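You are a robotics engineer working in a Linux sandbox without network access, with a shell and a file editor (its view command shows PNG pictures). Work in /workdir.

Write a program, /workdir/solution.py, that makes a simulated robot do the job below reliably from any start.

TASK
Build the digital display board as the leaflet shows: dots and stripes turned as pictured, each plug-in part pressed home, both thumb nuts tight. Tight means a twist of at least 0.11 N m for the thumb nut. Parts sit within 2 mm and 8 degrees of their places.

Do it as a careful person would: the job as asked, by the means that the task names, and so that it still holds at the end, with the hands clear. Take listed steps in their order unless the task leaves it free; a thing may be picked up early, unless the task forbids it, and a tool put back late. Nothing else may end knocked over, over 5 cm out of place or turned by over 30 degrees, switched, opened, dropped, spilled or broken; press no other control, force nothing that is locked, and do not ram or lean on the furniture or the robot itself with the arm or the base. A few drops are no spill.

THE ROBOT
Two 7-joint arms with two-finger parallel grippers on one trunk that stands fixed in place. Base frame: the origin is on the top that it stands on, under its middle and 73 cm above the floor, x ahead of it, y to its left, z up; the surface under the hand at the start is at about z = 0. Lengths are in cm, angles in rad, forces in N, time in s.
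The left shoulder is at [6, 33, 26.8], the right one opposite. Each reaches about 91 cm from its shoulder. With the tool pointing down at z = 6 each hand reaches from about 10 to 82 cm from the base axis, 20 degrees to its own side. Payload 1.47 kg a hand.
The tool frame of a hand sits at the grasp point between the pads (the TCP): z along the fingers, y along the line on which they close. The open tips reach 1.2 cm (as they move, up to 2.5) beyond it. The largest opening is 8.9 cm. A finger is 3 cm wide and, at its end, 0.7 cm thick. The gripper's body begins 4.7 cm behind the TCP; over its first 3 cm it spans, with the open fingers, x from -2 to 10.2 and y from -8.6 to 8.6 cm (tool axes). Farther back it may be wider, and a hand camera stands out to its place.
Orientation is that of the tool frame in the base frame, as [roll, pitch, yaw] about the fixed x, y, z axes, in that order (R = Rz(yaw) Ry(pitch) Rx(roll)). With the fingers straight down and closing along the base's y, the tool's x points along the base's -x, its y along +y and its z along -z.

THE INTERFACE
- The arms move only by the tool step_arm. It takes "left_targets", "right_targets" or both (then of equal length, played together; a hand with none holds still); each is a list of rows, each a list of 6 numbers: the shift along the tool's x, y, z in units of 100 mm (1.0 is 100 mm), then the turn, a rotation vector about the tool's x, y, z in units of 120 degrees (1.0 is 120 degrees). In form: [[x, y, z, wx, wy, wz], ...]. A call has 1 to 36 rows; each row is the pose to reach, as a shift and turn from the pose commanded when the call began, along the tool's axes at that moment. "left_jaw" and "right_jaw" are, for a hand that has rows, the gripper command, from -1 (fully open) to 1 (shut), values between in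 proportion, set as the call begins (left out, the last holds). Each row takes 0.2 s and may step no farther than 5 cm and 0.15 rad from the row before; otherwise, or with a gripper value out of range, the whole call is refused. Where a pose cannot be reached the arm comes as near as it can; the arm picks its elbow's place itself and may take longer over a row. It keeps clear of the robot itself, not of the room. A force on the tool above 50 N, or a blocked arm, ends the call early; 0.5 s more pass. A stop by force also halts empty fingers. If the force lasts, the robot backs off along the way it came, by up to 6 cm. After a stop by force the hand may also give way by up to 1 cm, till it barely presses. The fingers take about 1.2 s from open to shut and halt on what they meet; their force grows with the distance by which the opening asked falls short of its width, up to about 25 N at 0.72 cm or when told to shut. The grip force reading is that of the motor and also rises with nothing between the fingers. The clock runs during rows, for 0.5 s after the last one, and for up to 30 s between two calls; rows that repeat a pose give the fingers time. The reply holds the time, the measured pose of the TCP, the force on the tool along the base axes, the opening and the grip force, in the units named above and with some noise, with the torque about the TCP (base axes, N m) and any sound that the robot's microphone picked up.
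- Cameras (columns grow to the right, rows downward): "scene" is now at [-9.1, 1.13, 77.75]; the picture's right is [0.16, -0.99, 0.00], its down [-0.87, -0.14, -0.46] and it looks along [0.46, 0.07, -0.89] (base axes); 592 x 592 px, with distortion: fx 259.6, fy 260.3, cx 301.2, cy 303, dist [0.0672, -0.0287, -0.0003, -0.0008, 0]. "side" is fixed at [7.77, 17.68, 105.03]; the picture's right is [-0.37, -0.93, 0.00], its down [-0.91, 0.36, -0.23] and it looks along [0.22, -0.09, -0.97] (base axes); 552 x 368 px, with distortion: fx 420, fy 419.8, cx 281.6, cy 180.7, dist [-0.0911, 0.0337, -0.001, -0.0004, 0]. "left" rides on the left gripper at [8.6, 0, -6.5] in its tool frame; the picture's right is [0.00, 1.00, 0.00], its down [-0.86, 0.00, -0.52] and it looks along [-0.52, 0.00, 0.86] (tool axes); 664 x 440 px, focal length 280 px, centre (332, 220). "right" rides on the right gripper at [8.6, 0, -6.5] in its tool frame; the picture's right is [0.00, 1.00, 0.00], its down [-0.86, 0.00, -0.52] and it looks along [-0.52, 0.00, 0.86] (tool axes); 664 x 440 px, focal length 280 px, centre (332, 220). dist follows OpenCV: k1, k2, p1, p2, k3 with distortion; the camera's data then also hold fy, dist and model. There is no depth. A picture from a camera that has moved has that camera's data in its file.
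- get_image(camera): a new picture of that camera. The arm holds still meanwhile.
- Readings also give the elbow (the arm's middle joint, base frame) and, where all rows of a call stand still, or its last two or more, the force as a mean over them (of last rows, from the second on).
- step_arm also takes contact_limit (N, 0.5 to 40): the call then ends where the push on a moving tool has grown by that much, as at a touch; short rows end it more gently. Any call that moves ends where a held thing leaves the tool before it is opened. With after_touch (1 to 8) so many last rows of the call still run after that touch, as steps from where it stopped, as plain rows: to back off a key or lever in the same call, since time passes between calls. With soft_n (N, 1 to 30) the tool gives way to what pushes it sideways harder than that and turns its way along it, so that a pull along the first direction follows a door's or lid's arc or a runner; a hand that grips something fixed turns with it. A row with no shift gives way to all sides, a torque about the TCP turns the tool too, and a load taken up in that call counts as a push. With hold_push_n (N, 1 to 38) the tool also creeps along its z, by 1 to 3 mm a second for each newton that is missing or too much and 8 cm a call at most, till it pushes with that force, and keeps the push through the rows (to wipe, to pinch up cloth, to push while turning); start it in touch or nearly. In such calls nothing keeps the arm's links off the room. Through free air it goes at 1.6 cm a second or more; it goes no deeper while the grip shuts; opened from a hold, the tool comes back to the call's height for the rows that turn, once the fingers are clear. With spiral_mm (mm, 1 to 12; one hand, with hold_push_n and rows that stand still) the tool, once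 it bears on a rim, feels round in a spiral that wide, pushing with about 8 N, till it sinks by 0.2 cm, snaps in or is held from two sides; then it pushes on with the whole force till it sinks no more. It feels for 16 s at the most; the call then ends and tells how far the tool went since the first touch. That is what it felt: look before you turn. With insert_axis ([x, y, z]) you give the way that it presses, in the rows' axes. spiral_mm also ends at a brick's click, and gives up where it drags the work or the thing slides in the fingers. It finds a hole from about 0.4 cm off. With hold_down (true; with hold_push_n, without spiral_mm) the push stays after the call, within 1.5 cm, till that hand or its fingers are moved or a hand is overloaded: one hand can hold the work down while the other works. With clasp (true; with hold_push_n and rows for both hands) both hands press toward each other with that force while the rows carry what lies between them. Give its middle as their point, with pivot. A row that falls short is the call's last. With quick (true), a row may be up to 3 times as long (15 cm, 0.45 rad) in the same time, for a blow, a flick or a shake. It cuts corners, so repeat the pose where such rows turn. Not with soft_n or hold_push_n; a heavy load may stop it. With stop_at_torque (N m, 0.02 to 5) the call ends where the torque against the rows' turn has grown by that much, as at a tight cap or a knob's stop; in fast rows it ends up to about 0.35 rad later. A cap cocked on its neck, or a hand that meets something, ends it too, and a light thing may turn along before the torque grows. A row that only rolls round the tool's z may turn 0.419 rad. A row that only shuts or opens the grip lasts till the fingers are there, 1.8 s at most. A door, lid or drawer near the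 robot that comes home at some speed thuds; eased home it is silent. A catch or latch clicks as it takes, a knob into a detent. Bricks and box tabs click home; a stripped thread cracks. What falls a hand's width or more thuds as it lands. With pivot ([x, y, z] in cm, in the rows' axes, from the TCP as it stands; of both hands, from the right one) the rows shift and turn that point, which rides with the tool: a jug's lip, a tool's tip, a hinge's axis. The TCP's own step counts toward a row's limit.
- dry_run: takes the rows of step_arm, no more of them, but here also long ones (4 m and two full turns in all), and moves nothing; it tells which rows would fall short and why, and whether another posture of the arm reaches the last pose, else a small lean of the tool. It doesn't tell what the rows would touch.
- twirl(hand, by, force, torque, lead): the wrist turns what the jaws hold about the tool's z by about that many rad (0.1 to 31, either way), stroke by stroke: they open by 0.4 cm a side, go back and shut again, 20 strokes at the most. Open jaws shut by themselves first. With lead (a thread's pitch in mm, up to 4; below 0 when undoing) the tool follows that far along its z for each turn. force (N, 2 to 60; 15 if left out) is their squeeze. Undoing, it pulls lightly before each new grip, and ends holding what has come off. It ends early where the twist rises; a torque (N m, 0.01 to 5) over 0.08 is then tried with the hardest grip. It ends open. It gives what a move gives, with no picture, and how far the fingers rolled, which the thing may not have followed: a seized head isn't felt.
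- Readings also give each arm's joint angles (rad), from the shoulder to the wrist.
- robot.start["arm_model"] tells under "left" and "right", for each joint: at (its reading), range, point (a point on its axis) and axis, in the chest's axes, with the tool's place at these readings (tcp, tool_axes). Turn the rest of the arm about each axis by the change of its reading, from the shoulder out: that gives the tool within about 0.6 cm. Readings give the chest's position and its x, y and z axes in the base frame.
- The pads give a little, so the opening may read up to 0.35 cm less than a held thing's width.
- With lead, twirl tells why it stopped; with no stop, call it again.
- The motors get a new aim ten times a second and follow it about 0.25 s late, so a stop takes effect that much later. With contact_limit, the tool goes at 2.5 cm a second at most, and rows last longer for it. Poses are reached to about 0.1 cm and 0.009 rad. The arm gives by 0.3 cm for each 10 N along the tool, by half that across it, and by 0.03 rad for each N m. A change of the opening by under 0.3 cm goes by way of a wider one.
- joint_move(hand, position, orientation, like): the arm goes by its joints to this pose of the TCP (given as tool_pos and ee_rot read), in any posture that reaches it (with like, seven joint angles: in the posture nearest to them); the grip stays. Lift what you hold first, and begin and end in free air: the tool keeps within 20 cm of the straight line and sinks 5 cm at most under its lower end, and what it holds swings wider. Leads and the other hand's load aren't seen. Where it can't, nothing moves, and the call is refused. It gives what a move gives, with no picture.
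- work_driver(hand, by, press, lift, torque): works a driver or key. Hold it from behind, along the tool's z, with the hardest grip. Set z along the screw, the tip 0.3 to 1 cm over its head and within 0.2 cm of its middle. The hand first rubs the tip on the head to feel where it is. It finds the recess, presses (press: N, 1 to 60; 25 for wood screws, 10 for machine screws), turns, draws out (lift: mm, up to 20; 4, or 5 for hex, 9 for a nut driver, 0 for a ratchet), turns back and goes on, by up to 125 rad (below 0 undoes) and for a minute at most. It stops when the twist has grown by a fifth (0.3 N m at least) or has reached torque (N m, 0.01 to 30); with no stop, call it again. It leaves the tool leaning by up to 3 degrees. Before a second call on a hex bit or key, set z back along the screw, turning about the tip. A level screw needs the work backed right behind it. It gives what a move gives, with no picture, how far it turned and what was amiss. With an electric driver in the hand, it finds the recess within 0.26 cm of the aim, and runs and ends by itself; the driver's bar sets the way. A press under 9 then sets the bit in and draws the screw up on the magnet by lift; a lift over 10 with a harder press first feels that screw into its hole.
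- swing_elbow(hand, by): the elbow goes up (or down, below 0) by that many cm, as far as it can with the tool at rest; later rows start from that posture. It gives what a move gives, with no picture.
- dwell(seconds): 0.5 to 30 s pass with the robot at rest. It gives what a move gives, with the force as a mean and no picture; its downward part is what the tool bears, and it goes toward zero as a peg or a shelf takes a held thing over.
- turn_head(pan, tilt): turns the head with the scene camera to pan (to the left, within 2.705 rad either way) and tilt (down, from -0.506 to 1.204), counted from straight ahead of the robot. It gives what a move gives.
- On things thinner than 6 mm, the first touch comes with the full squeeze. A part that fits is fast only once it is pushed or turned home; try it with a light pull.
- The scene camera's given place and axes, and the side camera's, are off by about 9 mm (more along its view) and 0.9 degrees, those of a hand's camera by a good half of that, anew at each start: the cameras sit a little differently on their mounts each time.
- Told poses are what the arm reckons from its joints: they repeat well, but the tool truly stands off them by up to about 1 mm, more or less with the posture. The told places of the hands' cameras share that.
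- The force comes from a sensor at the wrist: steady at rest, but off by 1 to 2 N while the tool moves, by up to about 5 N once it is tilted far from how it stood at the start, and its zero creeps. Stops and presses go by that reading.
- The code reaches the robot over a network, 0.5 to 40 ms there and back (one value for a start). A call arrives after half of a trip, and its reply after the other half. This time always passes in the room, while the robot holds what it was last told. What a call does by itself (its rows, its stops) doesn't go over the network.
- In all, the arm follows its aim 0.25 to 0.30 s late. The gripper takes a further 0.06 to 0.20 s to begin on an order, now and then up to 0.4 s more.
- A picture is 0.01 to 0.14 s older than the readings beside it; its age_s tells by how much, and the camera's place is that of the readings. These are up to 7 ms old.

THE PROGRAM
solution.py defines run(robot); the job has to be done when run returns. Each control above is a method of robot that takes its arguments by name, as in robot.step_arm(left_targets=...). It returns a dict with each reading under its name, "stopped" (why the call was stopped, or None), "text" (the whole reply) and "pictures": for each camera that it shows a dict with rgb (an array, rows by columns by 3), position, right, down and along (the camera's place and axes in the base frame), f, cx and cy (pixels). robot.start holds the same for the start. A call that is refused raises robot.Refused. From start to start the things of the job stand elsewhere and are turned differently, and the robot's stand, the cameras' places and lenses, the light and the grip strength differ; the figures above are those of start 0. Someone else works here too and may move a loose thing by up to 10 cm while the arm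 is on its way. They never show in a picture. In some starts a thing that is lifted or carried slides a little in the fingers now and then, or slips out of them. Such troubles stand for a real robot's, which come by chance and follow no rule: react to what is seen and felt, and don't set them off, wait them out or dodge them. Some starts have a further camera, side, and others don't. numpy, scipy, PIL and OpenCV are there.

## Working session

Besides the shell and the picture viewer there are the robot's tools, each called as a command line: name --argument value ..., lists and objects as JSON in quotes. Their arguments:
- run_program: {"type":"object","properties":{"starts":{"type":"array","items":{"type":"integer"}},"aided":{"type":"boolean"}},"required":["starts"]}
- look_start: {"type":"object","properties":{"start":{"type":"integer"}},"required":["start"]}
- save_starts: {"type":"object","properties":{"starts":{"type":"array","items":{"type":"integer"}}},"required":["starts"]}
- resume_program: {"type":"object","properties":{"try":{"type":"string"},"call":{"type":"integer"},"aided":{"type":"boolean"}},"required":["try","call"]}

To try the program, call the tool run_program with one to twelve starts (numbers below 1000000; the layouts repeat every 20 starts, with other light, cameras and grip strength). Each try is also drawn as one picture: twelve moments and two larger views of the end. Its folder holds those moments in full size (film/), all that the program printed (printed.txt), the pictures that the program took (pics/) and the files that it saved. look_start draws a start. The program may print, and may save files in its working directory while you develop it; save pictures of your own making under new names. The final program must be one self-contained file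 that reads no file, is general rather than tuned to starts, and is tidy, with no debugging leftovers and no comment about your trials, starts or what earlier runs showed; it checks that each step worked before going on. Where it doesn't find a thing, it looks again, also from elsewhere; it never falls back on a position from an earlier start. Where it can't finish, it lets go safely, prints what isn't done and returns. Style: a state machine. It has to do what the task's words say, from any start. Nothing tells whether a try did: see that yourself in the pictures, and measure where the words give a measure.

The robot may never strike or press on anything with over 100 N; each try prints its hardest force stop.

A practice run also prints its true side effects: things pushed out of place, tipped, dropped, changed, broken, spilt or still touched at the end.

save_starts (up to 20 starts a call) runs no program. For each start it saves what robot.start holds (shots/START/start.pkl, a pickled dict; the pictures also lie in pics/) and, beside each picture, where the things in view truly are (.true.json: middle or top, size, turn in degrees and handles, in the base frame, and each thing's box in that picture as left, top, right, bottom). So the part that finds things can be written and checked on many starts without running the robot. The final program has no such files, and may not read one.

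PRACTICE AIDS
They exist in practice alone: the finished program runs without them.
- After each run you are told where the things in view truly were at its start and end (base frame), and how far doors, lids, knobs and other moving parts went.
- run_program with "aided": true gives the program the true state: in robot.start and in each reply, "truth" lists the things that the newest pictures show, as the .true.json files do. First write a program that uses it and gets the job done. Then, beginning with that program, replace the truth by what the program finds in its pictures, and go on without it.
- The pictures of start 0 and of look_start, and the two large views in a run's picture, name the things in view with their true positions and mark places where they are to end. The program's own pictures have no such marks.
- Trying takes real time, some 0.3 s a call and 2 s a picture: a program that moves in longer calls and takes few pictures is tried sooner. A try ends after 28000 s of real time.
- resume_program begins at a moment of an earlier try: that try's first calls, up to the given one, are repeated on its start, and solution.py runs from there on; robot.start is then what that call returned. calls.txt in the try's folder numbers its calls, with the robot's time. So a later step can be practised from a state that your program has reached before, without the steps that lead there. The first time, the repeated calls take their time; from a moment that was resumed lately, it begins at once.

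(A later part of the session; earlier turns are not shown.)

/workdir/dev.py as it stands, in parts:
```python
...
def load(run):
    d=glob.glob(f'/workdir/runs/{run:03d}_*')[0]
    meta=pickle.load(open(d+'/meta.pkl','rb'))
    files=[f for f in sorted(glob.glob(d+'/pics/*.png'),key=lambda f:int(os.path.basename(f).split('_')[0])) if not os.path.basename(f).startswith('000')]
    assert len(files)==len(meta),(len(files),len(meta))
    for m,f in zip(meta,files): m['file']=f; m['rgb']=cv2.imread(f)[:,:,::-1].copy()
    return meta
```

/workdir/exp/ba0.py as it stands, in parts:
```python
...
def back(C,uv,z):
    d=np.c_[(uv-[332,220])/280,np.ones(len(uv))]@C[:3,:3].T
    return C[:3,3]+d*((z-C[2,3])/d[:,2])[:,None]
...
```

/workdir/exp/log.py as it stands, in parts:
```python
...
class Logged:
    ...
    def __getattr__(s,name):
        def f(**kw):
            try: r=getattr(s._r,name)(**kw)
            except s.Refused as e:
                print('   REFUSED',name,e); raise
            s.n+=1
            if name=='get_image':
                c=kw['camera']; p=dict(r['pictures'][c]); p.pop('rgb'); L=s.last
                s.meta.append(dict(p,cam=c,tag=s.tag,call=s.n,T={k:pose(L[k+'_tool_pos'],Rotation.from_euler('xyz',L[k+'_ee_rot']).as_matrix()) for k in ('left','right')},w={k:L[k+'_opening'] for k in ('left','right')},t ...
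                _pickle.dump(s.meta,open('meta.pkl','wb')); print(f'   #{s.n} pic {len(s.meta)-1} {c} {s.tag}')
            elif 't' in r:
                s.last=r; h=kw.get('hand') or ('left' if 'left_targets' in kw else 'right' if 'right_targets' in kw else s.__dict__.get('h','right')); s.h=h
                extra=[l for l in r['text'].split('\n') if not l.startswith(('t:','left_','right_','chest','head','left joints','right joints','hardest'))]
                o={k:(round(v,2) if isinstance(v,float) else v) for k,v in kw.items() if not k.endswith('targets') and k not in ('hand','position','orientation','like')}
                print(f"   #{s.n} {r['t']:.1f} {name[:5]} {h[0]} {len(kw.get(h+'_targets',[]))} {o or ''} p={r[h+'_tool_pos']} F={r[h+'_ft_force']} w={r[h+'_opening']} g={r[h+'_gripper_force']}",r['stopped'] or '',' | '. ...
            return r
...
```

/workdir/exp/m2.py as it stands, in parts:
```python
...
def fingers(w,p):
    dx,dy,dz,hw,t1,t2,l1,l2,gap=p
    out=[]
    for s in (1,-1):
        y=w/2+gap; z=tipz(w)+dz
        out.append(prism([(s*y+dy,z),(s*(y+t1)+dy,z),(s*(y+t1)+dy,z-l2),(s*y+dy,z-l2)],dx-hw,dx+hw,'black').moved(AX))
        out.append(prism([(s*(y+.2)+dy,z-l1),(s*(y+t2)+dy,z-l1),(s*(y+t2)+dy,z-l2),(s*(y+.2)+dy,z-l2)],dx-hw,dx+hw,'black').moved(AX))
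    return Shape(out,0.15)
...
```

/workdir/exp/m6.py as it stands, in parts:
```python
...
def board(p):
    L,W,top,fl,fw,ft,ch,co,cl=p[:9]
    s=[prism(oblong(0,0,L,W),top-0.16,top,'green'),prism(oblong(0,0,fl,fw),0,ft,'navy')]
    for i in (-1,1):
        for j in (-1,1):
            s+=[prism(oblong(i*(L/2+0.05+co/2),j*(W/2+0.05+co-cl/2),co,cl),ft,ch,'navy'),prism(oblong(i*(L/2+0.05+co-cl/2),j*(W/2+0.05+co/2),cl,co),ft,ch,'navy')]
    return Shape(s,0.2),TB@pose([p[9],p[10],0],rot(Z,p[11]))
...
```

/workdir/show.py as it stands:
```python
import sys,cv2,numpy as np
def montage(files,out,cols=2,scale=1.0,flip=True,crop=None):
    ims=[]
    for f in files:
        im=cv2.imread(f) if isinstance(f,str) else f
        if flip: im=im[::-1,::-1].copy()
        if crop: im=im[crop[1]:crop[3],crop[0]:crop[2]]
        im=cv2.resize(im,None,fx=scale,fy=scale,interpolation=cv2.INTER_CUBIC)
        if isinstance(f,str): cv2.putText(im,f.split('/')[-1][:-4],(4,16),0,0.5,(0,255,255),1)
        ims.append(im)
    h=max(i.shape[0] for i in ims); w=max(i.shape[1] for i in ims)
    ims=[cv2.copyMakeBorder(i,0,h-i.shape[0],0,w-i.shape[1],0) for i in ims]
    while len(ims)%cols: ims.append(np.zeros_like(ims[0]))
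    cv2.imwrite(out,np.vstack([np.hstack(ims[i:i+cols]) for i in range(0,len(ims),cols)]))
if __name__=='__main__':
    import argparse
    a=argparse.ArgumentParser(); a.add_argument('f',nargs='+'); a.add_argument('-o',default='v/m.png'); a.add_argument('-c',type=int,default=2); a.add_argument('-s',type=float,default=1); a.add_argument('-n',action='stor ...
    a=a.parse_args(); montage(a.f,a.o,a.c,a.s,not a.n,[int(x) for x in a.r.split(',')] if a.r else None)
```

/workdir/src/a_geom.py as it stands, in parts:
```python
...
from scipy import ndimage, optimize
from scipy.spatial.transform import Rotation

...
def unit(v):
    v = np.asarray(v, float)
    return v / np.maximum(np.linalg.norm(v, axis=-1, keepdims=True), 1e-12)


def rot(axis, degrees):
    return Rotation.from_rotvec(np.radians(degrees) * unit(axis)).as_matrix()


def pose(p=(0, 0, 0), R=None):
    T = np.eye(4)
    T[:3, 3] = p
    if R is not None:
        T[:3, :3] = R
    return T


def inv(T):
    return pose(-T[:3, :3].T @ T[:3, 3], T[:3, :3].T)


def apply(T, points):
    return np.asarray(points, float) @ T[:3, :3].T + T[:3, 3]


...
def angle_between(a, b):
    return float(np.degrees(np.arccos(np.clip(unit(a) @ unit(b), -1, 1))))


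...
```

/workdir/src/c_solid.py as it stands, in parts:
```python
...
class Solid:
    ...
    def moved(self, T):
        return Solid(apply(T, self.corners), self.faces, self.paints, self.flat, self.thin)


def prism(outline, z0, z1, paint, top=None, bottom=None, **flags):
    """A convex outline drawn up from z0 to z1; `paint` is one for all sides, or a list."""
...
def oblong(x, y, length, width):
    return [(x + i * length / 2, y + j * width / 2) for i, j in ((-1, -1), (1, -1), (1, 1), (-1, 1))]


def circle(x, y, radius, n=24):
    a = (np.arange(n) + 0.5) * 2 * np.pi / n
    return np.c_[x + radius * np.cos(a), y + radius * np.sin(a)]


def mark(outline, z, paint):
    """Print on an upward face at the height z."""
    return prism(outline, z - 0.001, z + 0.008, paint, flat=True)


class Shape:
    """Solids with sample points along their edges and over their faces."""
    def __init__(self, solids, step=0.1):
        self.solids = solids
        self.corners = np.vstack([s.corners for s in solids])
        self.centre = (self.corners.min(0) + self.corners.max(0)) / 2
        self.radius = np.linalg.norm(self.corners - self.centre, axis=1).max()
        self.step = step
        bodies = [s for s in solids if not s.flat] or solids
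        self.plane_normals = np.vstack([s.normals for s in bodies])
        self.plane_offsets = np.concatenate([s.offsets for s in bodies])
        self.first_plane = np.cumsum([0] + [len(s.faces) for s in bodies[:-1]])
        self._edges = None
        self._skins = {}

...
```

View /workdir/v/m.png

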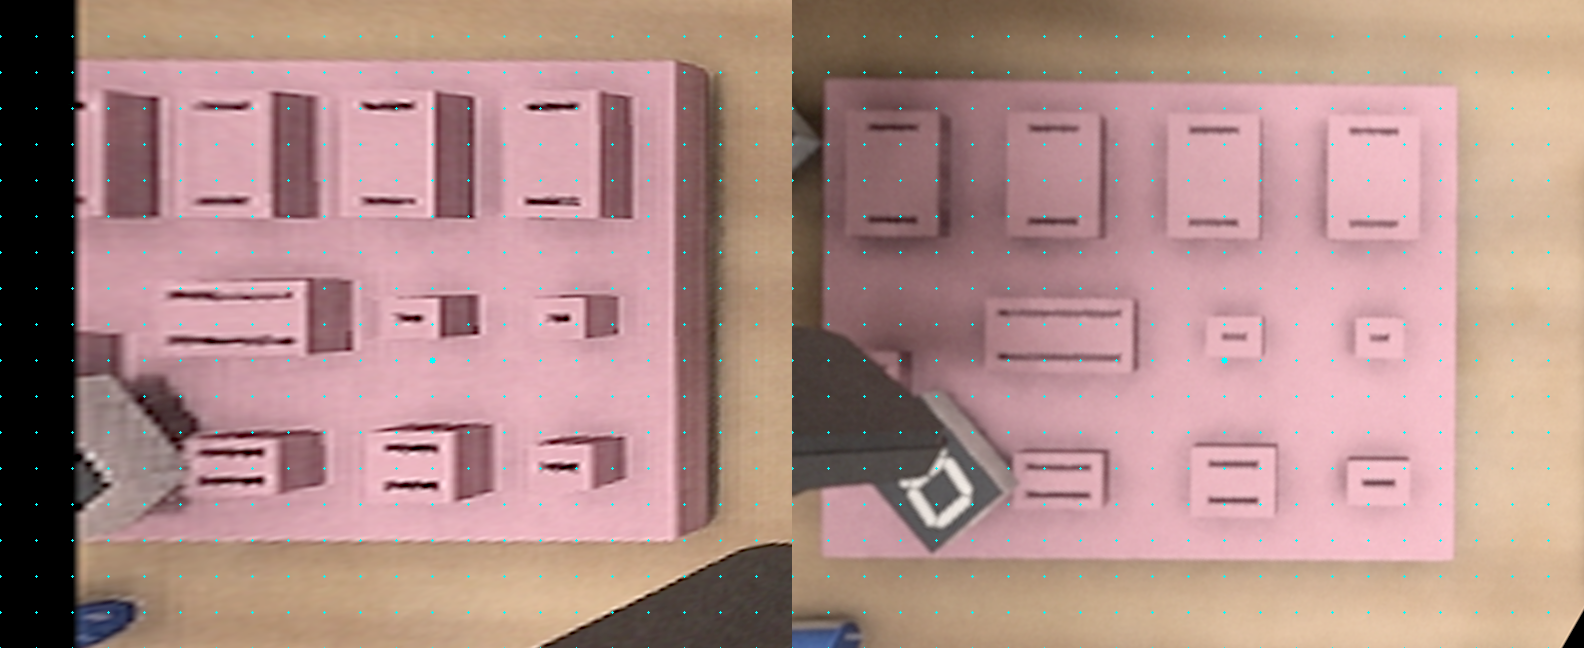

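View /workdir/v/m2.png

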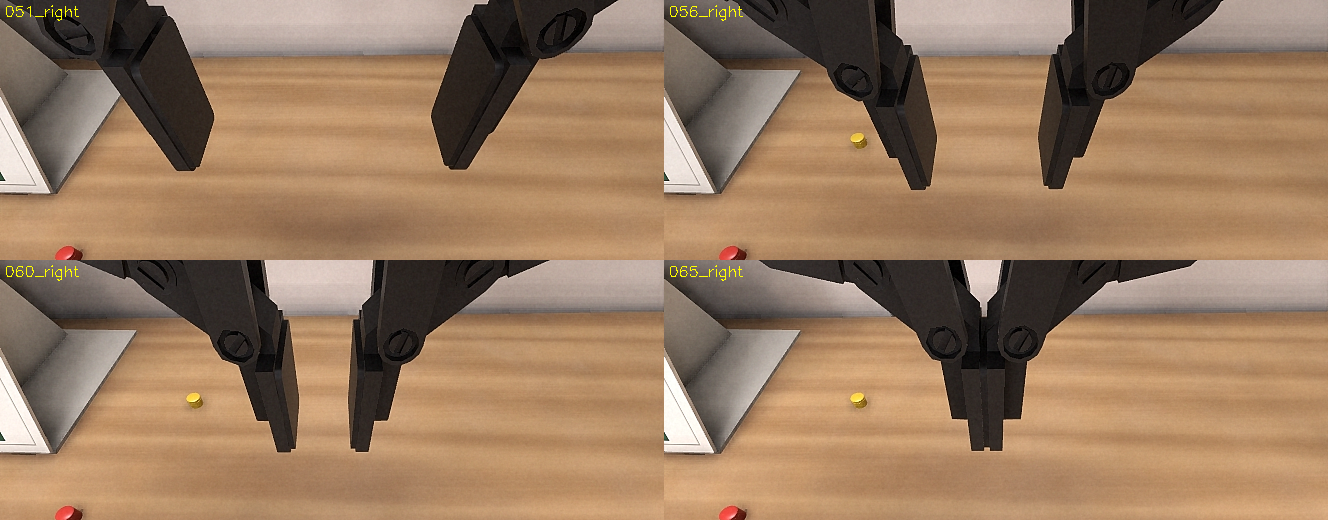

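```bash
cd /workdir && cat > src/d_models.py <<'E'

# ----------------------------------------------------------------------------
# The kit, the fixtures and the hand
# ----------------------------------------------------------------------------

PIN = 0.55
PCB_TOP, SOCKET_TOP = 1.6, 2.2
FULL_OPENING = 8.89


@dataclass(eq=False)
class Kind:
    """A sort of part. Its frame stands at its foot; a round body has its axis along z."""

    name: str
    size: tuple
    solids: list
    pins: list = ()
    round: bool = False
    spins: int = 1
    flips: bool = False

    def __post_init__(self):
        self.middle = np.array([0, 0, PIN * bool(self.pins) + self.size[2] / 2])
        self.half = np.array(self.size) / 2
        self.body = Shape(self.solids)
        self.shape = Shape(self.solids + list(self.pins))
        flips = [np.eye(3), rot(X, 180)][:1 + self.flips]
        self.same = [self.turned(rot(Z, 360 * i / self.spins) @ R) for i in range(self.spins) for R in flips]
        self.rests = self._rests()

    def turned(self, R):
        return pose(self.middle) @ pose(R=R) @ pose(-self.middle)

    def _rests(self):
        """The poses in which the part can lie on a level surface, with its middle above the origin."""
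        rests, seen = [], []
        for facet in ConvexHull(self.shape.corners, qhull_options="Qt C0.004").equations:
            up, height = -facet[:3], -facet[3] - facet[:3] @ self.middle
            if any((T[:3, :3] @ up) @ other > 0.995 for other in seen for T in self.same):
                continue
            seen.append(up)
            R = Rotation.align_vectors([Z], [up])[0].as_matrix()
            T = pose(height * Z, R) @ pose(-self.middle)
            corners = apply(T, self.shape.corners)
            feet = corners[corners[:, 2] < 0.02, :2].astype(np.float32)
            if cv2.pointPolygonTest(cv2.convexHull(feet), (0, 0), True) > 0.02:
                rests.append(T)
        return rests


def block(length, width, height, paint, top=None, x=0, y=0, z=0, **flags):
    return prism(oblong(x, y, length, width), z, z + height, paint, top, **flags)


def disc(diameter, height, paint, top=None, bottom=None, x=0, y=0, z=0, n=24):
    return prism(circle(x, y, diameter / 2, n), z, z + height, paint, top, bottom)


def dot(x, y, diameter, z, paint):
    return mark(circle(x, y, diameter / 2, 12), z, paint)


def combs(length, apart):
    return [block(length, 0.08, PIN, "pins", y=y, thin=True) for y in (-apart / 2, apart / 2)]


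def legs(apart):
    return [block(0.1, 0.1, PIN, "wire", x=x) for x in (-apart / 2, apart / 2)]


def digit():
    top = PIN + 0.85
    bars = [oblong(0.11 * y - 0.065, y, 1.0, 0.26) for y in (-1.19, 0, 1.19)]
    bars += [[(x + 0.11 * b + a, b) for a, b in oblong(0, y, 0.26, 0.95)] for x in (-0.63, 0.52) for y in (-0.6, 0.6)]
    marks = [mark(bar, top, "white") for bar in bars] + [dot(0.9, -1.24, 0.36, top, "red")]
    return Kind("digit", (2.5, 3.4, 0.85), [block(2.5, 3.4, 0.85, "grey", "black", z=PIN), *marks], combs(1.2, 2.54))


def colon():
    marks = [dot(0, y, 0.38, PIN + 0.85, "white") for y in (-0.6, 0.6)]
    return Kind("colon", (1.0, 3.4, 0.85), [block(1.0, 3.4, 0.85, "grey", "black", z=PIN), *marks], combs(0.45, 2.54), spins=2)


def chip(name, length, width, spot, text, rows):
    marks = [dot(*spot, 0.3, PIN + 0.45, "white"), mark(oblong(0.2, 0, text, 0.33), PIN + 0.45, "text")]
    return Kind(name, (length, width, 0.45), [block(length, width, 0.45, "black", z=PIN), *marks], combs(length - 0.35, rows))


def capacitor(name, diameter, height, paint, apart):
    sleeve = ["stripe" if abs(i - 13) <= 1 else paint for i in range(27)]
    can = disc(diameter, height, sleeve, "metal", paint, z=PIN, n=27)
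    return Kind(name, (diameter, diameter, height), [can], legs(apart), round=True)


def ring(name, diameter, height, paint, top, hole):
    mouth = dot(0, 0, hole, height, "hole")
    solids = [disc(diameter, height, paint, top, top), mouth, mouth.moved(pose(height * Z, rot(X, 180)))]
    return Kind(name, (diameter, diameter, height), solids, round=True, spins=24, flips=True)


def cap(paint):
    solids = [disc(1.28, 0.92, paint), dot(0, 0, 0.45, 0, "hole").moved(pose(R=rot(X, 180)))]
    return Kind(f"{paint} cap", (1.28, 1.28, 0.92), solids, round=True, spins=24)


def pane():
    outline = [(i * x, j * y) for i, j in ((1, 1), (-1, 1), (-1, -1), (1, -1)) for x, y in ((8.8, 1.85), (8.55, 2.1))[::i * j]]
    return Kind("pane", (17.6, 4.2, 0.25), [prism(outline, 0, 0.25, "glass")], spins=2, flips=True)


KINDS = {kind.name: kind for kind in [
    digit(), colon(), pane(), cap("red"), cap("yellow"),
    chip("long chip", 3.55, 1.5, (-1.37, -0.51), 1.5, 1.2),
    chip("short chip", 2.0, 1.0, (-0.58, -0.29), 1.0, 0.76),
    capacitor("blue capacitor", 1.3, 2.15, "blue", 0.5),
    capacitor("brown capacitor", 1.0, 1.55, "brown", 0.35),
    Kind("relay", (1.9, 1.5, 1.45), [block(1.9, 1.5, 1.45, "orange", z=PIN)], combs(1.25, 1.0), spins=2),
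    Kind("buzzer", (1.6, 1.6, 0.95), [disc(1.6, 0.95, "black", z=PIN), dot(0, 0, 0.26, PIN + 0.95, "pit")], legs(0.65),
         round=True, spins=2),
    Kind("fuse", (0.62, 0.62, 3.2), [disc(0.62, 0.6, "metal", n=12), disc(0.58, 2.0, "white", z=0.6, n=12),
                                     disc(0.62, 0.6, "metal", z=2.6, n=12)], round=True, spins=12, flips=True),
    Kind("cell", (2.0, 2.0, 0.32), [disc(2.0, 0.32, "metal", "mirror", "mirror")], round=True, spins=24, flips=True),
    ring("spacer", 1.1, 1.7, "grey", "white", 0.5),
    ring("nut", 1.8, 0.72, "knurl", "brass", 0.44),
]}


@dataclass(eq=False)
class Seat:
    """Where a part belongs in the board's frame: x runs to the right and y to the back."""

    label: str
    kind: Kind
    place: np.ndarray


def seat(label, name, x, y, z=SOCKET_TOP - PIN, R=None):
    kind = KINDS[name]
    return Seat(label, kind, pose([x, y, z]) if R is None else pose([x, y, z], R) @ pose(-kind.middle))


SEATS = [
    *[seat(f"digit {i + 1}", "digit", x, 3.3) for i, x in enumerate((-5.1, -2.2, 2.2, 5.1))],
    seat("colon", "colon", 0, 3.3),
    seat("long chip", "long chip", -5.2, -1.2), seat("short chip", "short chip", -0.4, -1.2),
    seat("blue capacitor", "blue capacitor", 3.4, -1.2), seat("brown capacitor", "brown capacitor", 6.8, -1.2),
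    seat("relay", "relay", -6.8, -4.3), seat("buzzer", "buzzer", -3.4, -4.3),
    seat("fuse", "fuse", 0.1, -4.3, 2.4, rot(Y, 90)), seat("cell", "cell", 3.5, -4.3, 2.6, rot(X, 90)),
    seat("red cap", "red cap", 6.1, -4.3, 2.05), seat("yellow cap", "yellow cap", 8.3, -4.3, 2.05),
    seat("left spacer", "spacer", -7.9, 3.3, PCB_TOP), seat("right spacer", "spacer", 7.9, 3.3, PCB_TOP),
    seat("pane", "pane", 0, 3.3, 3.3),
    seat("left nut", "nut", -7.9, 3.3, 3.55), seat("right nut", "nut", 7.9, 3.3, 3.55),
]


def socket(x, y, length, width, slot, apart, foot=PCB_TOP, paint="black"):
    slots = [mark(oblong(x, y + dy, slot, 0.16), foot + 0.6, "pit") for dy in {-apart / 2, apart / 2}]
    return [block(length, width, 0.6, paint, x=x, y=y, z=foot), *slots]


def board_shape():
    solids = [block(23.35, 13.1, 0.5, "navy", y=0.15)]
    for i in (-1, 1):
        for j in (-1, 1):
            solids += [block(0.5, 1.7, 1.22, "navy", x=9.8 * i, y=0.15 + 5.7 * j, z=0.5),
                       block(1.2, 0.5, 1.22, "navy", x=8.95 * i, y=0.15 + 6.3 * j, z=0.5)]
        solids += [dot(10.8 * i, 0.15, 0.8, 0.5, "metal"), disc(0.36, 2.95, "metal", x=7.9 * i, y=3.3, z=PCB_TOP, n=8),
                   block(0.5, 0.9, 0.9, "metal", x=0.1 + i, y=-4.3, z=PCB_TOP, thin=True),
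                   block(0.1, 0.6, 1.0, "metal", x=0.1 + 1.73 * i, y=-4.3, z=PCB_TOP, thin=True),
                   block(1.2, 1.2, 0.43, "black", x=7.2 + 1.1 * i, y=-4.3, z=PCB_TOP),
                   disc(0.4, 0.47, "metal", x=7.2 + 1.1 * i, y=-4.3, z=2.03, n=8)]
    solids += [block(19, 12, 0.16, "green", y=0.15, z=PCB_TOP - 0.16), block(2.6, 0.9, 0.9, "black", x=3.5, y=-4.3, z=PCB_TOP)]
    for row in [(x, 3.3, 2.3, 3.2, 1.32, 2.54) for x in (-5.1, -2.2, 2.2, 5.1)] + [
            (0, 3.3, 1.0, 3.2, 0.56, 2.54), (-5.2, -1.2, 3.8, 1.8, 3.35, 1.2), (-0.4, -1.2, 2.2, 1.3, 1.75, 0.76),
            (3.4, -1.2, 1.3, 0.9, 0.65, 0), (6.8, -1.2, 1.1, 0.9, 0.49, 0), (-6.8, -4.3, 2.1, 1.7, 1.35, 1.0),
            (-3.4, -4.3, 1.5, 1.0, 0.9, 0)]:
        solids += socket(*row)
    return Shape(solids, 0.25)


def foam_shape():
    solids = [block(18, 13.6, 0.5, "pink")]
    for row in [(x, 4.05, 2.5, 3.4, 1.4, 2.54) for x in (-6.6, -2.2, 2.2, 6.6)] + [
            (-7.0, -2.0, 1.2, 3.4, 0.6, 2.54), (-2.1, -0.4, 4.0, 2.0, 3.4, 1.2), (2.8, -0.4, 1.5, 1.1, 0.7, 0),
            (6.8, -0.4, 1.3, 1.1, 0.55, 0), (-2.1, -4.4, 2.4, 1.5, 1.8, 0.76), (2.8, -4.4, 2.3, 1.9, 1.4, 1.0),
            (6.8, -4.4, 1.7, 1.2, 0.95, 0)]:
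        solids += socket(*row, foot=0.5, paint="pink")
    return Shape(solids, 0.3)


def rack_shape():
    solids = [block(17.2, 13.6, 1.0, "pine"), block(2.5, 1.0, 0.8, "pine", x=5.3, y=-4.5, z=1)]
    for i in (-1, 1):
        solids += [block(0.7, 3.3, 1.0, "pine", x=5.5 * i, y=4.5, z=1), block(0.4, 1.0, 0.9, "pine", x=0.43 + i, y=-4.5, z=1),
                   disc(0.36, 0.8, "pine", x=-4.9 + 1.6 * i, y=-0.4, z=1, n=6)]
    return Shape(solids, 0.3)


BOARD, FOAM, RACK = board_shape(), foam_shape(), rack_shape()
LEAFLET = Shape([prism([(0, 0), (22, 0), (22, 34), (20, 34)], -21, 21, "paper").moved(pose(R=rot(X, 90)))], 0.5)


def room_shape(board, leaflet):
    """Walls, leaflet, camera mast and arm columns, from the board's place and the middle of the leaflet's foot."""
    return Shape([
        block(400, 100, 280, "paper", y=board[1] + 61.5 + 50, z=-80),
        block(100, 400, 280, "paper", x=board[0] + 39 + 50, z=-80),
        *[solid.moved(T) for T in leaflet for solid in LEAFLET.solids],
        disc(10, 12, "black", n=8),
        block(20, 5.5, 4, "black", x=-1.5, z=8),
        disc(5.4, 75, "black", n=8).moved(pose([-1.5, 0, 11], rot(Y, -11))),
        *[disc(10, 20, "paper", x=6, y=y, n=12) for y in (33, -33)],
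    ])


# Spheres round the hand in the tool frame (x, y, z, radius); the last HAND_TIPS are the fingers.
HAND_BALLS = np.array([[0, 0, -13, 5], [0, 2.5, -8.5, 4], [0, -2.5, -8.5, 4], [0, 6, -5, 2.6], [0, -6, -5, 2.6],
                       [8.9, 0, -6.8, 2.3], [6, 0, -10, 2.3], [0, 2.5, -2, 2.2], [0, -2.5, -2, 2.2], [0, 0, 0.8, 1.7]])
HAND_TIPS = 3


def fingertip(opening):
    """How far the fingers reach beyond the TCP."""
    return np.sqrt(5.5 ** 2 - (opening / 2 - 0.9) ** 2) - 3.03


def finger_solids(opening):
    """The plate, the rib and the links of both fingers, in the tool frame."""
    y, z = opening / 2, fingertip(opening)
    outlines = [(1.53, [(y, z), (y + 0.63, z), (y + 0.63, z - 4.2), (y, z - 4.2)]),
                (0.87, [(y + 0.63, z - 0.9), (y + 1.0, z - 0.9), (y + 1.5, z - 3.4), (y + 0.63, z - 3.4)]),
                (1.9, [(y + 0.35, z - 3.6), (y + 1.5, z - 3.2), (y + 2.2, z - 3.9), (6.6, -6), (0.7, -6)])]
    upright = pose(R=np.array([Y, Z, X]).T)
    return [prism(outline, -half, half, "black").moved(pose(R=rot(Z, turn)) @ upright) for turn in (0, 180) for half, outline in outlines]
E
sed -i 's/from scipy.spatial.transform import Rotation/from scipy.spatial import ConvexHull\nfrom scipy.spatial.transform import Rotation/' src/a_geom.py
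sed -i '/^FULL_OPENING/d' src/g_arm.py
cat > lib.py <<'E'
# dev: loads the sources into the caller's namespace
import glob as _g, os as _o
for _f in sorted(_g.glob('/workdir/src/[a-z]_*.py')):
    exec(compile(open(_f).read(),_f,'exec'))
np.set_printoptions(precision=3,suppress=True,linewidth=170)
from show import montage
E
python3 - <<'E'
import time; t=time.time()
from lib import *
print(time.time()-t)
for k in KINDS.values(): print(k.name,[(round(angle_between(T[2,:3],Z)),round(apply(T,k.middle)[2],2)) for T in k.rests])
E
```

```text
0.4528536796569824
digit [(55, np.float64(1.63)), (90, np.float64(1.7)), (90, np.float64(1.25)), (40, np.float64(1.13)), (40, np.float64(1.13)), (55, np.float64(1.63)), (0, np.float64(0.98)), (90, np.float64(1.7)), (90, np.float64(1.25)), (180, np.float64(0.43))]
colon [(55, np.float64(1.63)), (90, np.float64(1.7)), (90, np.float64(0.5)), (0, np.float64(0.98)), (180, np.float64(0.43))]
pane [(0, np.float64(0.12)), (90, np.float64(2.1)), (90, np.float64(8.8))]
red cap [(90, np.float64(0.63)), (180, np.float64(0.46)), (1, np.float64(0.47))]
yellow cap [(90, np.float64(0.63)), (180, np.float64(0.46)), (1, np.float64(0.47))]
long chip [(72, np.float64(1.76)), (90, np.float64(1.78)), (90, np.float64(0.75)), (72, np.float64(1.76)), (0, np.float64(0.78)), (90, np.float64(0.75)), (90, np.float64(1.78)), (179, np.float64(0.24))]
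short chip [(72, np.float64(1.02)), (90, np.float64(1.0)), (90, np.float64(0.5)), (72, np.float64(1.02)), (0, np.float64(0.78)), (90, np.float64(0.5)), (90, np.float64(1.0)), (180, np.float64(0.23))]
blue capacitor [(90, np.float64(0.65)), (90, np.float64(0.65)), (90, np.float64(0.65)), (90, np.float64(0.65)), (90, np.float64(0.65)), (0, np.float64(1.62)), (90, np.float64(0.65)), (90, np.float64(0.65)), (90, np.float64(0.65)), (90, np.float64(0.65)), (90, np.float64(0.65)), (90, np.float64(0.65)), (90, np.float64(0.65)), (90, np.float64(0.65)), (90, np.float64(0.65)), (90, np.float64(0.65)), (90, np.float64(0.65)), (90, np.float64(0.65)), (90, np.float64(0.65)), (90, np.float64(0.65)), (90, np.float64(0.65)), (90, np.float64(0.65)), (90, np.float64(0.65)), (90, np.float64(0.65)), (90, np.float64(0.65)), (90, np.float64(0.65)), (180, np.float64(1.08)), (90, np.float64(0.65)), (90, np.float64(0.65))]
brown capacitor [(0, np.float64(1.33)), (90, np.float64(0.5)), (90, np.float64(0.5)), (90, np.float64(0.5)), (90, np.float64(0.5)), (90, np.float64(0.5)), (90, np.float64(0.5)), (90, np.float64(0.5)), (90, np.float64(0.5)), (90, np.float64(0.5)), (90, np.float64(0.5)), (90, np.float64(0.5)), (90, np.float64(0.5)), (90, np.float64(0.5)), (90, np.float64(0.5)), (90, np.float64(0.5)), (90, np.float64(0.5)), (90, np.float64(0.5)), (90, np.float64(0.5)), (90, np.float64(0.5)), (90, np.float64(0.5)), (90, np.float64(0.5)), (90, np.float64(0.5)), (90, np.float64(0.5)), (90, np.float64(0.5)), (90, np.float64(0.5)), (180, np.float64(0.77)), (90, np.float64(0.5)), (90, np.float64(0.5))]
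relay [(90, np.float64(0.75)), (90, np.float64(0.95)), (180, np.float64(0.73)), (0, np.float64(1.27))]
buzzer [(51, np.float64(0.92)), (53, np.float64(0.92)), (48, np.float64(0.91)), (51, np.float64(0.92)), (53, np.float64(0.92)), (48, np.float64(0.91)), (90, np.float64(0.79)), (90, np.float64(0.79)), (53, np.float64(0.92)), (90, np.float64(0.79)), (90, np.float64(0.79)), (90, np.float64(0.79)), (37, np.float64(0.85)), (90, np.float64(0.79)), (0, np.float64(1.02)), (90, np.float64(0.79)), (90, np.float64(0.79)), (90, np.float64(0.79)), (90, np.float64(0.79)), (90, np.float64(0.79)), (90, np.float64(0.79)), (179, np.float64(0.48))]
fuse [(90, np.float64(0.3)), (0, np.float64(1.6))]
cell [(90, np.float64(0.99)), (180, np.float64(0.16))]
spacer [(90, np.float64(0.55)), (180, np.float64(0.86))]
nut [(90, np.float64(0.89)), (179, np.float64(0.37))]
```

```bash
cd /workdir && python3 - <<'E'
import re
s=open('src/d_models.py').read()
old=s[s.index('    def _rests(self):'):s.index('def block(')]
new='''    def _rests(self):
        """The poses in which the part can lie on a level surface, with its middle above the origin."""
        rests = []
        corners = self.shape.corners - self.middle
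        for facet in ConvexHull(corners).equations:
            up, height = -facet[:3], -facet[3]
            if any(abs(angle_between(up, Z) - angle_between(other[2, :3], Z)) < 8 and (self.round or up @ (other @ T)[2, :3] > 0.99)
                   for other in rests for T in self.same[:2]) or (self.flips and up[2] < -0.5):
                continue
            R = Rotation.align_vectors([Z], [up])[0].as_matrix()
            feet = (corners[corners @ up < 0.02 - height] @ R[:2].T).astype(np.float32)
            if cv2.pointPolygonTest(cv2.convexHull(feet), (0, 0), True) > 0.02:
                rests.append(pose(height * Z, R) @ pose(-self.middle))
        return rests


'''
open('src/d_models.py','w').write(s.replace(old,new))
s=open('src/c_solid.py').read()
s=s.replace('''        self.corners = np.vstack([s.corners for s in solids])
        self.centre''','''        bodies = [s for s in solids if not s.flat]
        self.corners = np.vstack([s.corners for s in bodies])
        self.centre''').replace('''        bodies = [s for s in solids if not s.flat] or solids
''','')
open('src/c_solid.py','w').write(s)
E
cat > src/e_view.py <<'E'

# ----------------------------------------------------------------------------
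# Pictures
# ----------------------------------------------------------------------------

# How each paint looks: mean and spread of log red/green, log green/blue and log brightness against the table nearby.
LOOKS = {
    "wood": [(0.25, 0.31, 0.0, 0.035, 0.04, 0.12), (0.3, 0.38, -0.3, 0.05, 0.06, 0.25)],
    "pine": [(0.22, 0.45, 0.05, 0.04, 0.06, 0.15), (0.33, 0.62, -0.45, 0.07, 0.12, 0.3)],
    "pink": [(0.33, -0.07, 0.05, 0.05, 0.04, 0.15), (0.42, -0.08, -0.35, 0.07, 0.05, 0.25)],
    "green": [(-0.65, 0.42, -0.45, 0.2, 0.1, 0.25), (-0.2, 0.15, 0.0, 0.15, 0.1, 0.3)],
    "navy": [(-0.3, -0.38, -0.5, 0.1, 0.08, 0.4)],
    "paper": [(0.03, 0.02, 0.25, 0.04, 0.04, 0.2)],
    "black": [(0.03, 0.0, -0.9, 0.05, 0.05, 0.25), (0.1, 0.08, -1.2, 0.07, 0.08, 0.3)],
    "white": [(0.04, 0.03, 0.35, 0.04, 0.04, 0.2)],
    "grey": [(0.06, 0.05, 0.0, 0.04, 0.04, 0.25), (0.17, 0.19, -0.2, 0.05, 0.06, 0.25)],
    "text": [(0.03, 0.01, -0.4, 0.04, 0.04, 0.35)],
    "red": [(1.0, 0.05, -0.4, 0.3, 0.1, 0.3)],
    "yellow": [(0.2, 1.1, 0.1, 0.07, 0.3, 0.3)],
    "orange": [(0.48, 1.2, -0.15, 0.09, 0.3, 0.3)],
    "blue": [(-0.45, -0.7, -0.7, 0.2, 0.2, 0.3)],
    "brown": [(0.7, 0.22, -0.55, 0.15, 0.1, 0.3)],
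    "stripe": [(0.08, 0.04, 0.0, 0.07, 0.08, 0.3)],
    "metal": [(0.04, 0.02, 0.1, 0.05, 0.05, 0.4), (0.2, 0.25, -0.4, 0.08, 0.1, 0.35)],
    "wire": [(0.08, 0.08, 0.0, 0.07, 0.08, 0.35)],
    "mirror": [(0.25, 0.35, -0.4, 0.12, 0.2, 0.4)],
    "brass": [(0.25, 0.85, 0.05, 0.07, 0.2, 0.35)],
    "knurl": [(0.4, 1.1, -0.4, 0.1, 0.3, 0.35)],
    "glass": [(1.1, 0.25, -0.7, 0.3, 0.2, 0.35), (0.4, 0.05, 0.0, 0.2, 0.1, 0.3)],
    "hole": [(0.2, 0.25, -1.1, 0.15, 0.3, 0.5)],
    "pit": [(0.15, 0.0, -1.2, 0.2, 0.1, 0.55)],
    "pins": [(0.15, 0.2, -0.6, 0.1, 0.12, 0.45)],
}
PAINTS = list(LOOKS)
GROUNDS = ["wood", "pink", "green", "navy"]
WOOD = np.array(LOOKS["wood"][0][:2])
HIDDEN = 255

# Colours are binned, more finely near that of the table; the last bin stands for pixels that tell nothing.
BINS = np.array([44, 44, 28])
BIN_MIDDLE, BIN_SCALE, BIN_STEP = np.array([0.2, 0.2, -0.3]), np.array([0.2, 0.2, 1.0]), np.array([0.1, 0.11, 0.085])
BLIND = BINS.prod()


def colour_bins(features):
    index = np.clip(np.arcsinh((features - BIN_MIDDLE) / BIN_SCALE) / BIN_STEP + BINS / 2, 0, BINS - 1).astype(np.uint16)
    return ((index[..., 0] * BINS[1] + index[..., 1]) * BINS[2] + index[..., 2]).astype(np.uint16)


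def paint_costs():
    """For each paint and colour bin, how unlikely the paint is to look like that."""
    colours = BIN_MIDDLE + BIN_SCALE * np.sinh((np.argwhere(np.ones(BINS)) + 0.5 - BINS / 2) * BIN_STEP)
    table = np.zeros((len(PAINTS), BLIND + 1), np.float32)
    for row, blobs in zip(table, LOOKS.values()):
        blobs = np.array(blobs)[:, None]
        density = np.exp(-0.5 * (((colours - blobs[..., :3]) / blobs[..., 3:]) ** 2).sum(2)) / blobs[..., 3:].prod(2)
        row[:-1] = -np.log(density.mean(0) + 3)
    return table


COSTS = paint_costs()


def log_colour(rgb):
    r, g, b = cv2.split(np.log(cv2.GaussianBlur(rgb.astype(np.float32), (0, 0), 0.6) + 8))
    return cv2.merge([r - g, g - b, (r + 2 * g + b) / 4])


def told_pose(picture):
    axes = np.array([picture["right"], picture["down"], picture["along"]], float).T
    return pose(picture["position"], Rotation.from_matrix(axes).as_matrix())


class Camera:
    """A hand camera: where the robot says it is mounted, how far off that it truly sits, and its colour cast."""

    def __init__(self, picture, tool):
        self.told_mount = inv(tool) @ told_pose(picture)
        self.error = np.eye(4)
        self.focal, self.centre = picture["f"], np.array([picture["cx"], picture["cy"]]) - 0.5
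        self.casts = []

    def balance(self, colour):
        """Take the colour cast out of a picture, going by the bare table in this and earlier ones."""
        chroma = colour[::6, ::6, :2].reshape(-1, 2) - WOOD
        lit = colour[::6, ::6, 2].ravel() > np.log(90)
        cast = np.median(self.casts, axis=0) if self.casts else np.zeros(2)
        for reach in (0.14, 0.08):
            table = lit & (np.linalg.norm(chroma - cast, axis=1) < reach)
            if table.mean() > 0.2:
                cast = np.median(chroma[table], axis=0)
        if len(self.casts) < 9:
            self.casts.append(cast)
        colour[..., :2] -= np.median(self.casts, axis=0)


class View:
    """A picture from a hand camera, with what is known to be in the way."""

    def __init__(self, picture, camera, opening, balls, held=None):
        self.rgb = np.asarray(picture["rgb"])
        self.camera, self.opening, self.balls = camera, opening, balls
        self.told = told_pose(picture)
        self.tool = self.told @ inv(camera.told_mount)
        self.held = held
        self.size = np.array(self.rgb.shape[1::-1])
        self.ground = None
        self.blocked = self._blocked()
        self.bins = self._bins()

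    eye = property(lambda self: self.told @ self.camera.error)

    def pixels(self, local):
        return local[..., :2] / np.maximum(local[..., 2:], 0.5) * self.camera.focal + self.camera.centre

    def project(self, points):
        return self.pixels(apply(inv(self.eye), points))

    def rays(self, pixels):
        flat = (np.asarray(pixels, float) - self.camera.centre) / self.camera.focal
        return unit(np.concatenate([flat, np.ones_like(flat[..., :1])], -1)) @ self.eye[:3, :3].T

    def at_height(self, pixels, z):
        rays, origin = self.rays(pixels), self.eye[:3, 3]
        return origin + rays * (z - origin[2]) / np.minimum(rays[..., 2:], -1e-3)

    def offsets(self, pixels):
        """Places in the flattened picture; those outside it fall on its blind border."""
        u, v = (np.clip(pixels[..., i] + 0.5, 0, self.size[i] - 1).astype(np.int32) for i in (0, 1))
        return v * np.int32(self.size[0]) + u

    def sees(self, points):
        return ~self.blocked.ravel()[self.offsets(self.project(points))]

    def grid(self, step):
        return np.stack(np.meshgrid(*[(np.arange(n // step) + 0.5) * step - 0.5 for n in self.size]), -1)

    def enlarged(self, coarse):
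        return cv2.resize(coarse, tuple(self.size), interpolation=cv2.INTER_LINEAR)

    def draw(self, canvas, solids, T, value=None):
        """Fill in the faces that the solids turn to the camera, with the value or their paints."""
        local = inv(self.eye) @ T
        eye = inv(local)[:3, 3]
        for solid in solids:
            corners = apply(local, solid.corners)
            for k in np.flatnonzero(solid.normals @ eye > solid.offsets):
                loop = in_front(corners[solid.faces[k]])
                if len(loop) > 2:
                    outline = np.round(self.pixels(loop) * 8).astype(np.int32)
                    cv2.fillConvexPoly(canvas, outline, PAINTS.index(solid.paints[k]) if value is None else value, shift=3)

    def _blocked(self):
        """The pixels that show the robot itself or what it holds."""
        rays = self.rays(self.grid(4))
        reach = self.balls[:, :3] - self.eye[:3, 3]
        along = rays @ reach.T
        arms = ((np.sum(reach ** 2, 1) - along ** 2 < self.balls[:, 3] ** 2) & (along > 0)).any(2)
        mask = self.enlarged(arms.astype(np.uint8))
        self.draw(mask, finger_solids(self.opening), self.tool, 1)
        if self.held:
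            self.draw(mask, self.held[0].shape.solids, self.tool @ self.held[1], 1)
        mask = cv2.dilate(mask, np.ones((9, 9) if self.camera.error[:3, 3].any() else (29, 29), np.uint8))
        mask[[0, -1]] = mask[:, [0, -1]] = 1
        return mask > 0

    def _bins(self):
        """Each pixel's colour, with the light that falls there taken out."""
        colour = log_colour(self.rgb)
        self.camera.balance(colour)
        small = colour[2::4, 2::4]
        looks = np.array([LOOKS[paint][0] for paint in GROUNDS], np.float32)
        match = np.exp(-0.25 * (((small[:, :, None, :2] - looks[:, :2]) / looks[:, 3:5]) ** 2).sum(3))
        samples, trust = small[..., 2] - looks[match.argmax(2), 2], match.max(2) * ~self.blocked[2::4, 2::4]
        light = np.full_like(samples, np.sum(samples * trust) / (trust.sum() + 1e-6))
        for blur, slack in ((12, 1.0), (5, 0.35), (3, 0.2)):
            weight = trust * np.exp(-0.5 * ((samples - light) / slack) ** 2)
            light = (cv2.GaussianBlur(samples * weight, (0, 0), blur) + 0.02 * light) / (cv2.GaussianBlur(weight, (0, 0), blur) + 0.02)
        colour[..., 2] -= self.enlarged(light)
        return np.where(self.blocked, BLIND, colour_bins(colour)).astype(np.uint16)


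def in_front(loop, near=1.0):
    """The part of a polygon, in camera axes, that lies in front of the camera."""
    if loop[:, 2].min() >= near:
        return loop
    kept = []
    for a, b in zip(loop, np.roll(loop, -1, 0)):
        if a[2] >= near:
            kept.append(a)
        if (a[2] < near) != (b[2] < near):
            kept.append(a + (b - a) * (near - a[2]) / (b[2] - a[2]))
    return np.array(kept)
E
cat > src/h_scene.py <<'E'

# ----------------------------------------------------------------------------
# Finding the fixtures
# ----------------------------------------------------------------------------

FACING_ROBOT = rot(Z, -90)


def rough_board(pictures):
    """Where pictures of any camera show a green board with a navy rim, or None."""
    step = 0.5
    xs, ys = np.arange(-5, 65, step), np.arange(-50, 50, step)
    points = np.stack([*np.meshgrid(xs, ys, indexing="ij"), np.full((len(xs), len(ys)), 1.3)], -1)
    green, navy, bare = np.zeros((3, len(xs), len(ys)), np.float32)
    for picture in pictures:
        local = apply(inv(told_pose(picture)), points)
        flat = local[..., :2] / np.maximum(local[..., 2:], 1)
        square = np.sum(flat ** 2, -1, keepdims=True)
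        k1, k2 = picture.get("dist", (0, 0))[:2]
        pixels = flat * (1 + k1 * square + k2 * square ** 2) * picture["f"] + [picture["cx"], picture["cy"]]
        pixels = np.where((square < 2.2) & (local[..., 2:] > 1), pixels, -9).astype(np.float32)
        a, b, _ = cv2.split(cv2.remap(log_colour(np.asarray(picture["rgb"])), pixels, None, cv2.INTER_LINEAR))
        green += (a < -0.15) & (b > 0.05)
        navy += (a < -0.08) & (b < -0.15)
        bare += (a > 0.13) & (b > 0.18)

    def within(layer, length, width):
        return cv2.boxFilter(layer, -1, (int(length / step) | 1, int(width / step) | 1), normalize=False, borderType=cv2.BORDER_CONSTANT)

    score = (2 * within(green, 19, 12) - within(green, 29, 20) + 2 * (within(navy, 24, 14) - within(navy, 17, 10))
             - within(bare, 22, 12)) * step ** 2
    i, j = np.unravel_index(score.argmax(), score.shape)
    return pose([xs[i], ys[j], 0], FACING_ROBOT) if score.max() > 25 else None
E
cat > exp/t_rb.py <<'E'
from lib import *
import pickle
out=[]
for s in range(20):
    st=pickle.load(open(f'shots/{s}/start.pkl','rb')); P=st['pictures']
    r=[rough_board(list(P.values()))]+[rough_board([p]) for p in P.values()]
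    print(s,[(n,None if T is None else tuple(float(v) for v in T[:2,3])) for n,T in zip(['all']+list(P),r)], st['left_tool_pos'],st['right_tool_pos'])
E
PYTHONPATH=. python3 exp/t_rb.py
```

```text
Traceback (most recent call last):
  File "/workdir/exp/t_rb.py", line 1, in <module>
    from lib import *
  File "/workdir/lib.py", line 4, in <module>
    exec(compile(open(_f).read(),_f,'exec'))
    ~~~~^^^^^^^^^^^^^^^^^^^^^^^^^^^^^^^^^^^^
  File "/workdir/src/a_geom.py", line 4, in <module>
    import cv2
ModuleNotFoundError: No module named 'cv2'
```

```bash
cd /workdir && echo $PYTHONPATH && cat > py <<'E'
#!/bin/bash
cd /workdir; PYTHONPATH=/workdir:/workdir/exp:$PYTHONPATH exec python3 "$@"
E
chmod +x py && ./py exp/t_rb.py
```

```text
0 [('all', (33.0, 2.5)), ('scene', (33.5, 2.5)), ('right', (32.5, 2.5)), ('left', (33.0, 3.0)), ('side', (34.0, 2.5))] [40.18, 22.9, 26.47] [38.63, -6.87, 30.21]
1 [('all', (28.5, -3.5)), ('scene', (29.5, -4.5)), ('right', (27.5, -2.0)), ('left', (27.0, -3.0)), ('side', (28.0, -3.5))] [44.96, 28.04, 32.59] [44.74, -11.84, 27.84]
2 [('all', (24.0, -9.5)), ('scene', (24.5, -9.5)), ('right', (59.0, -2.5)), ('left', None), ('side', (24.5, -9.5))] [38.98, 3.47, 30.35] [49.04, -42.11, 28.59]
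3 [('all', (33.0, -8.5)), ('scene', (33.0, -11.5)), ('right', (33.0, -7.5)), ('left', (32.5, -8.5)), ('side', (33.5, -9.5))] [36.87, 13.28, 34.56] [36.16, -15.16, 33.28]
4 [('all', (33.0, -2.5)), ('scene', (32.5, -1.5)), ('right', (33.0, -2.0)), ('left', (32.5, -3.0)), ('side', (34.0, -3.0))] [44.04, 14.36, 28.76] [41.14, -21.22, 30.81]
5 [('all', (32.5, 2.5)), ('scene', (32.5, 3.5)), ('right', (33.0, 1.5)), ('left', (32.5, 2.5)), ('side', (31.5, 2.5))] [36.06, 29.04, 33.8] [38.84, -4.98, 29.7]
6 [('all', (33.5, -2.0)), ('scene', (33.0, -2.0)), ('right', (33.0, -2.5)), ('left', (33.5, -2.5)), ('side', (34.0, -1.5))] [34.81, 18.02, 33.1] [37.29, -11.79, 29.86]
7 [('all', (22.5, -6.0)), ('scene', (22.5, -5.5)), ('right', None), ('left', None), ('side', (23.0, -7.5))] [46.15, 3.53, 22.68] [45.1, -39.04, 26.46]
8 [('all', (33.0, -3.5)), ('scene', (35.0, -5.0)), ('right', (33.0, -3.0)), ('left', (33.0, -3.5)), ('side', (33.0, -3.5))] [42.72, 17.74, 26.6] [43.85, -14.88, 29.18]
9 [('all', (28.0, -4.0)), ('scene', (31.0, -5.5)), ('right', (28.0, -3.5)), ('left', (27.5, -3.0)), ('side', (27.5, -4.0))] [37.78, 10.14, 31.47] [35.66, -16.11, 33.48]
10 [('all', (33.0, -8.0)), ('scene', (31.5, -7.0)), ('right', (33.5, -8.5)), ('left', (33.0, -7.5)), ('side', (33.5, -8.5))] [37.66, 10.66, 33.57] [38.54, -25.6, 32.3]
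11 [('all', (33.0, 2.5)), ('scene', (32.0, 0.0)), ('right', (33.5, 2.5)), ('left', (32.5, 2.0)), ('side', (34.0, 3.5))] [42.92, 31.75, 27.17] [46.34, -1.45, 29.5]
12 [('all', (22.5, -2.5)), ('scene', (21.0, -2.0)), ('right', (63.0, -9.0)), ('left', (46.5, 9.5)), ('side', (23.0, -3.5))] [44.4, 30.44, 25.33] [45.51, -8.43, 26.83]
13 [('all', (33.5, -12.0)), ('scene', (34.5, -9.0)), ('right', (33.0, -12.0)), ('left', (33.5, -12.5)), ('side', (33.5, -12.5))] [38.99, 3.73, 30.9] [37.93, -26.46, 33.26]
14 [('all', (33.5, 2.0)), ('scene', (32.5, -1.5)), ('right', (33.5, 2.0)), ('left', (33.5, 2.0)), ('side', (33.0, 2.0))] [37.09, 27.68, 35.14] [38.32, -8.34, 35.65]
15 [('all', (29.0, -7.5)), ('scene', (29.0, -8.0)), ('right', (28.0, -7.0)), ('left', (29.0, -7.5)), ('side', (29.5, -7.5))] [36.02, 15.4, 32.96] [35.67, -16.14, 32.19]
16 [('all', (23.0, -9.0)), ('scene', (23.0, -10.5)), ('right', (64.5, -15.0)), ('left', (54.0, -0.5)), ('side', (23.0, -8.5))] [46.17, 3.38, 22.61] [44.13, -36.36, 29.79]
17 [('all', (33.5, 1.5)), ('scene', (33.5, -1.0)), ('right', (34.0, 2.0)), ('left', (33.0, 2.0)), ('side', (34.0, 1.5))] [38.9, 25.04, 33.39] [35.83, -15.75, 31.66]
18 [('all', (32.5, -8.0)), ('scene', (32.5, -10.5)), ('right', (32.5, -7.5)), ('left', (33.0, -7.0)), ('side', (34.0, -8.5))] [37.78, 10.32, 30.65] [37.89, -26.65, 31.84]
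19 [('all', (33.5, -9.0)), ('scene', (33.5, -10.0)), ('right', (33.5, -8.0)), ('left', (33.0, -7.0)), ('side', (34.0, -9.0))] [39.0, 3.26, 28.62] [45.14, -43.19, 31.07]
```

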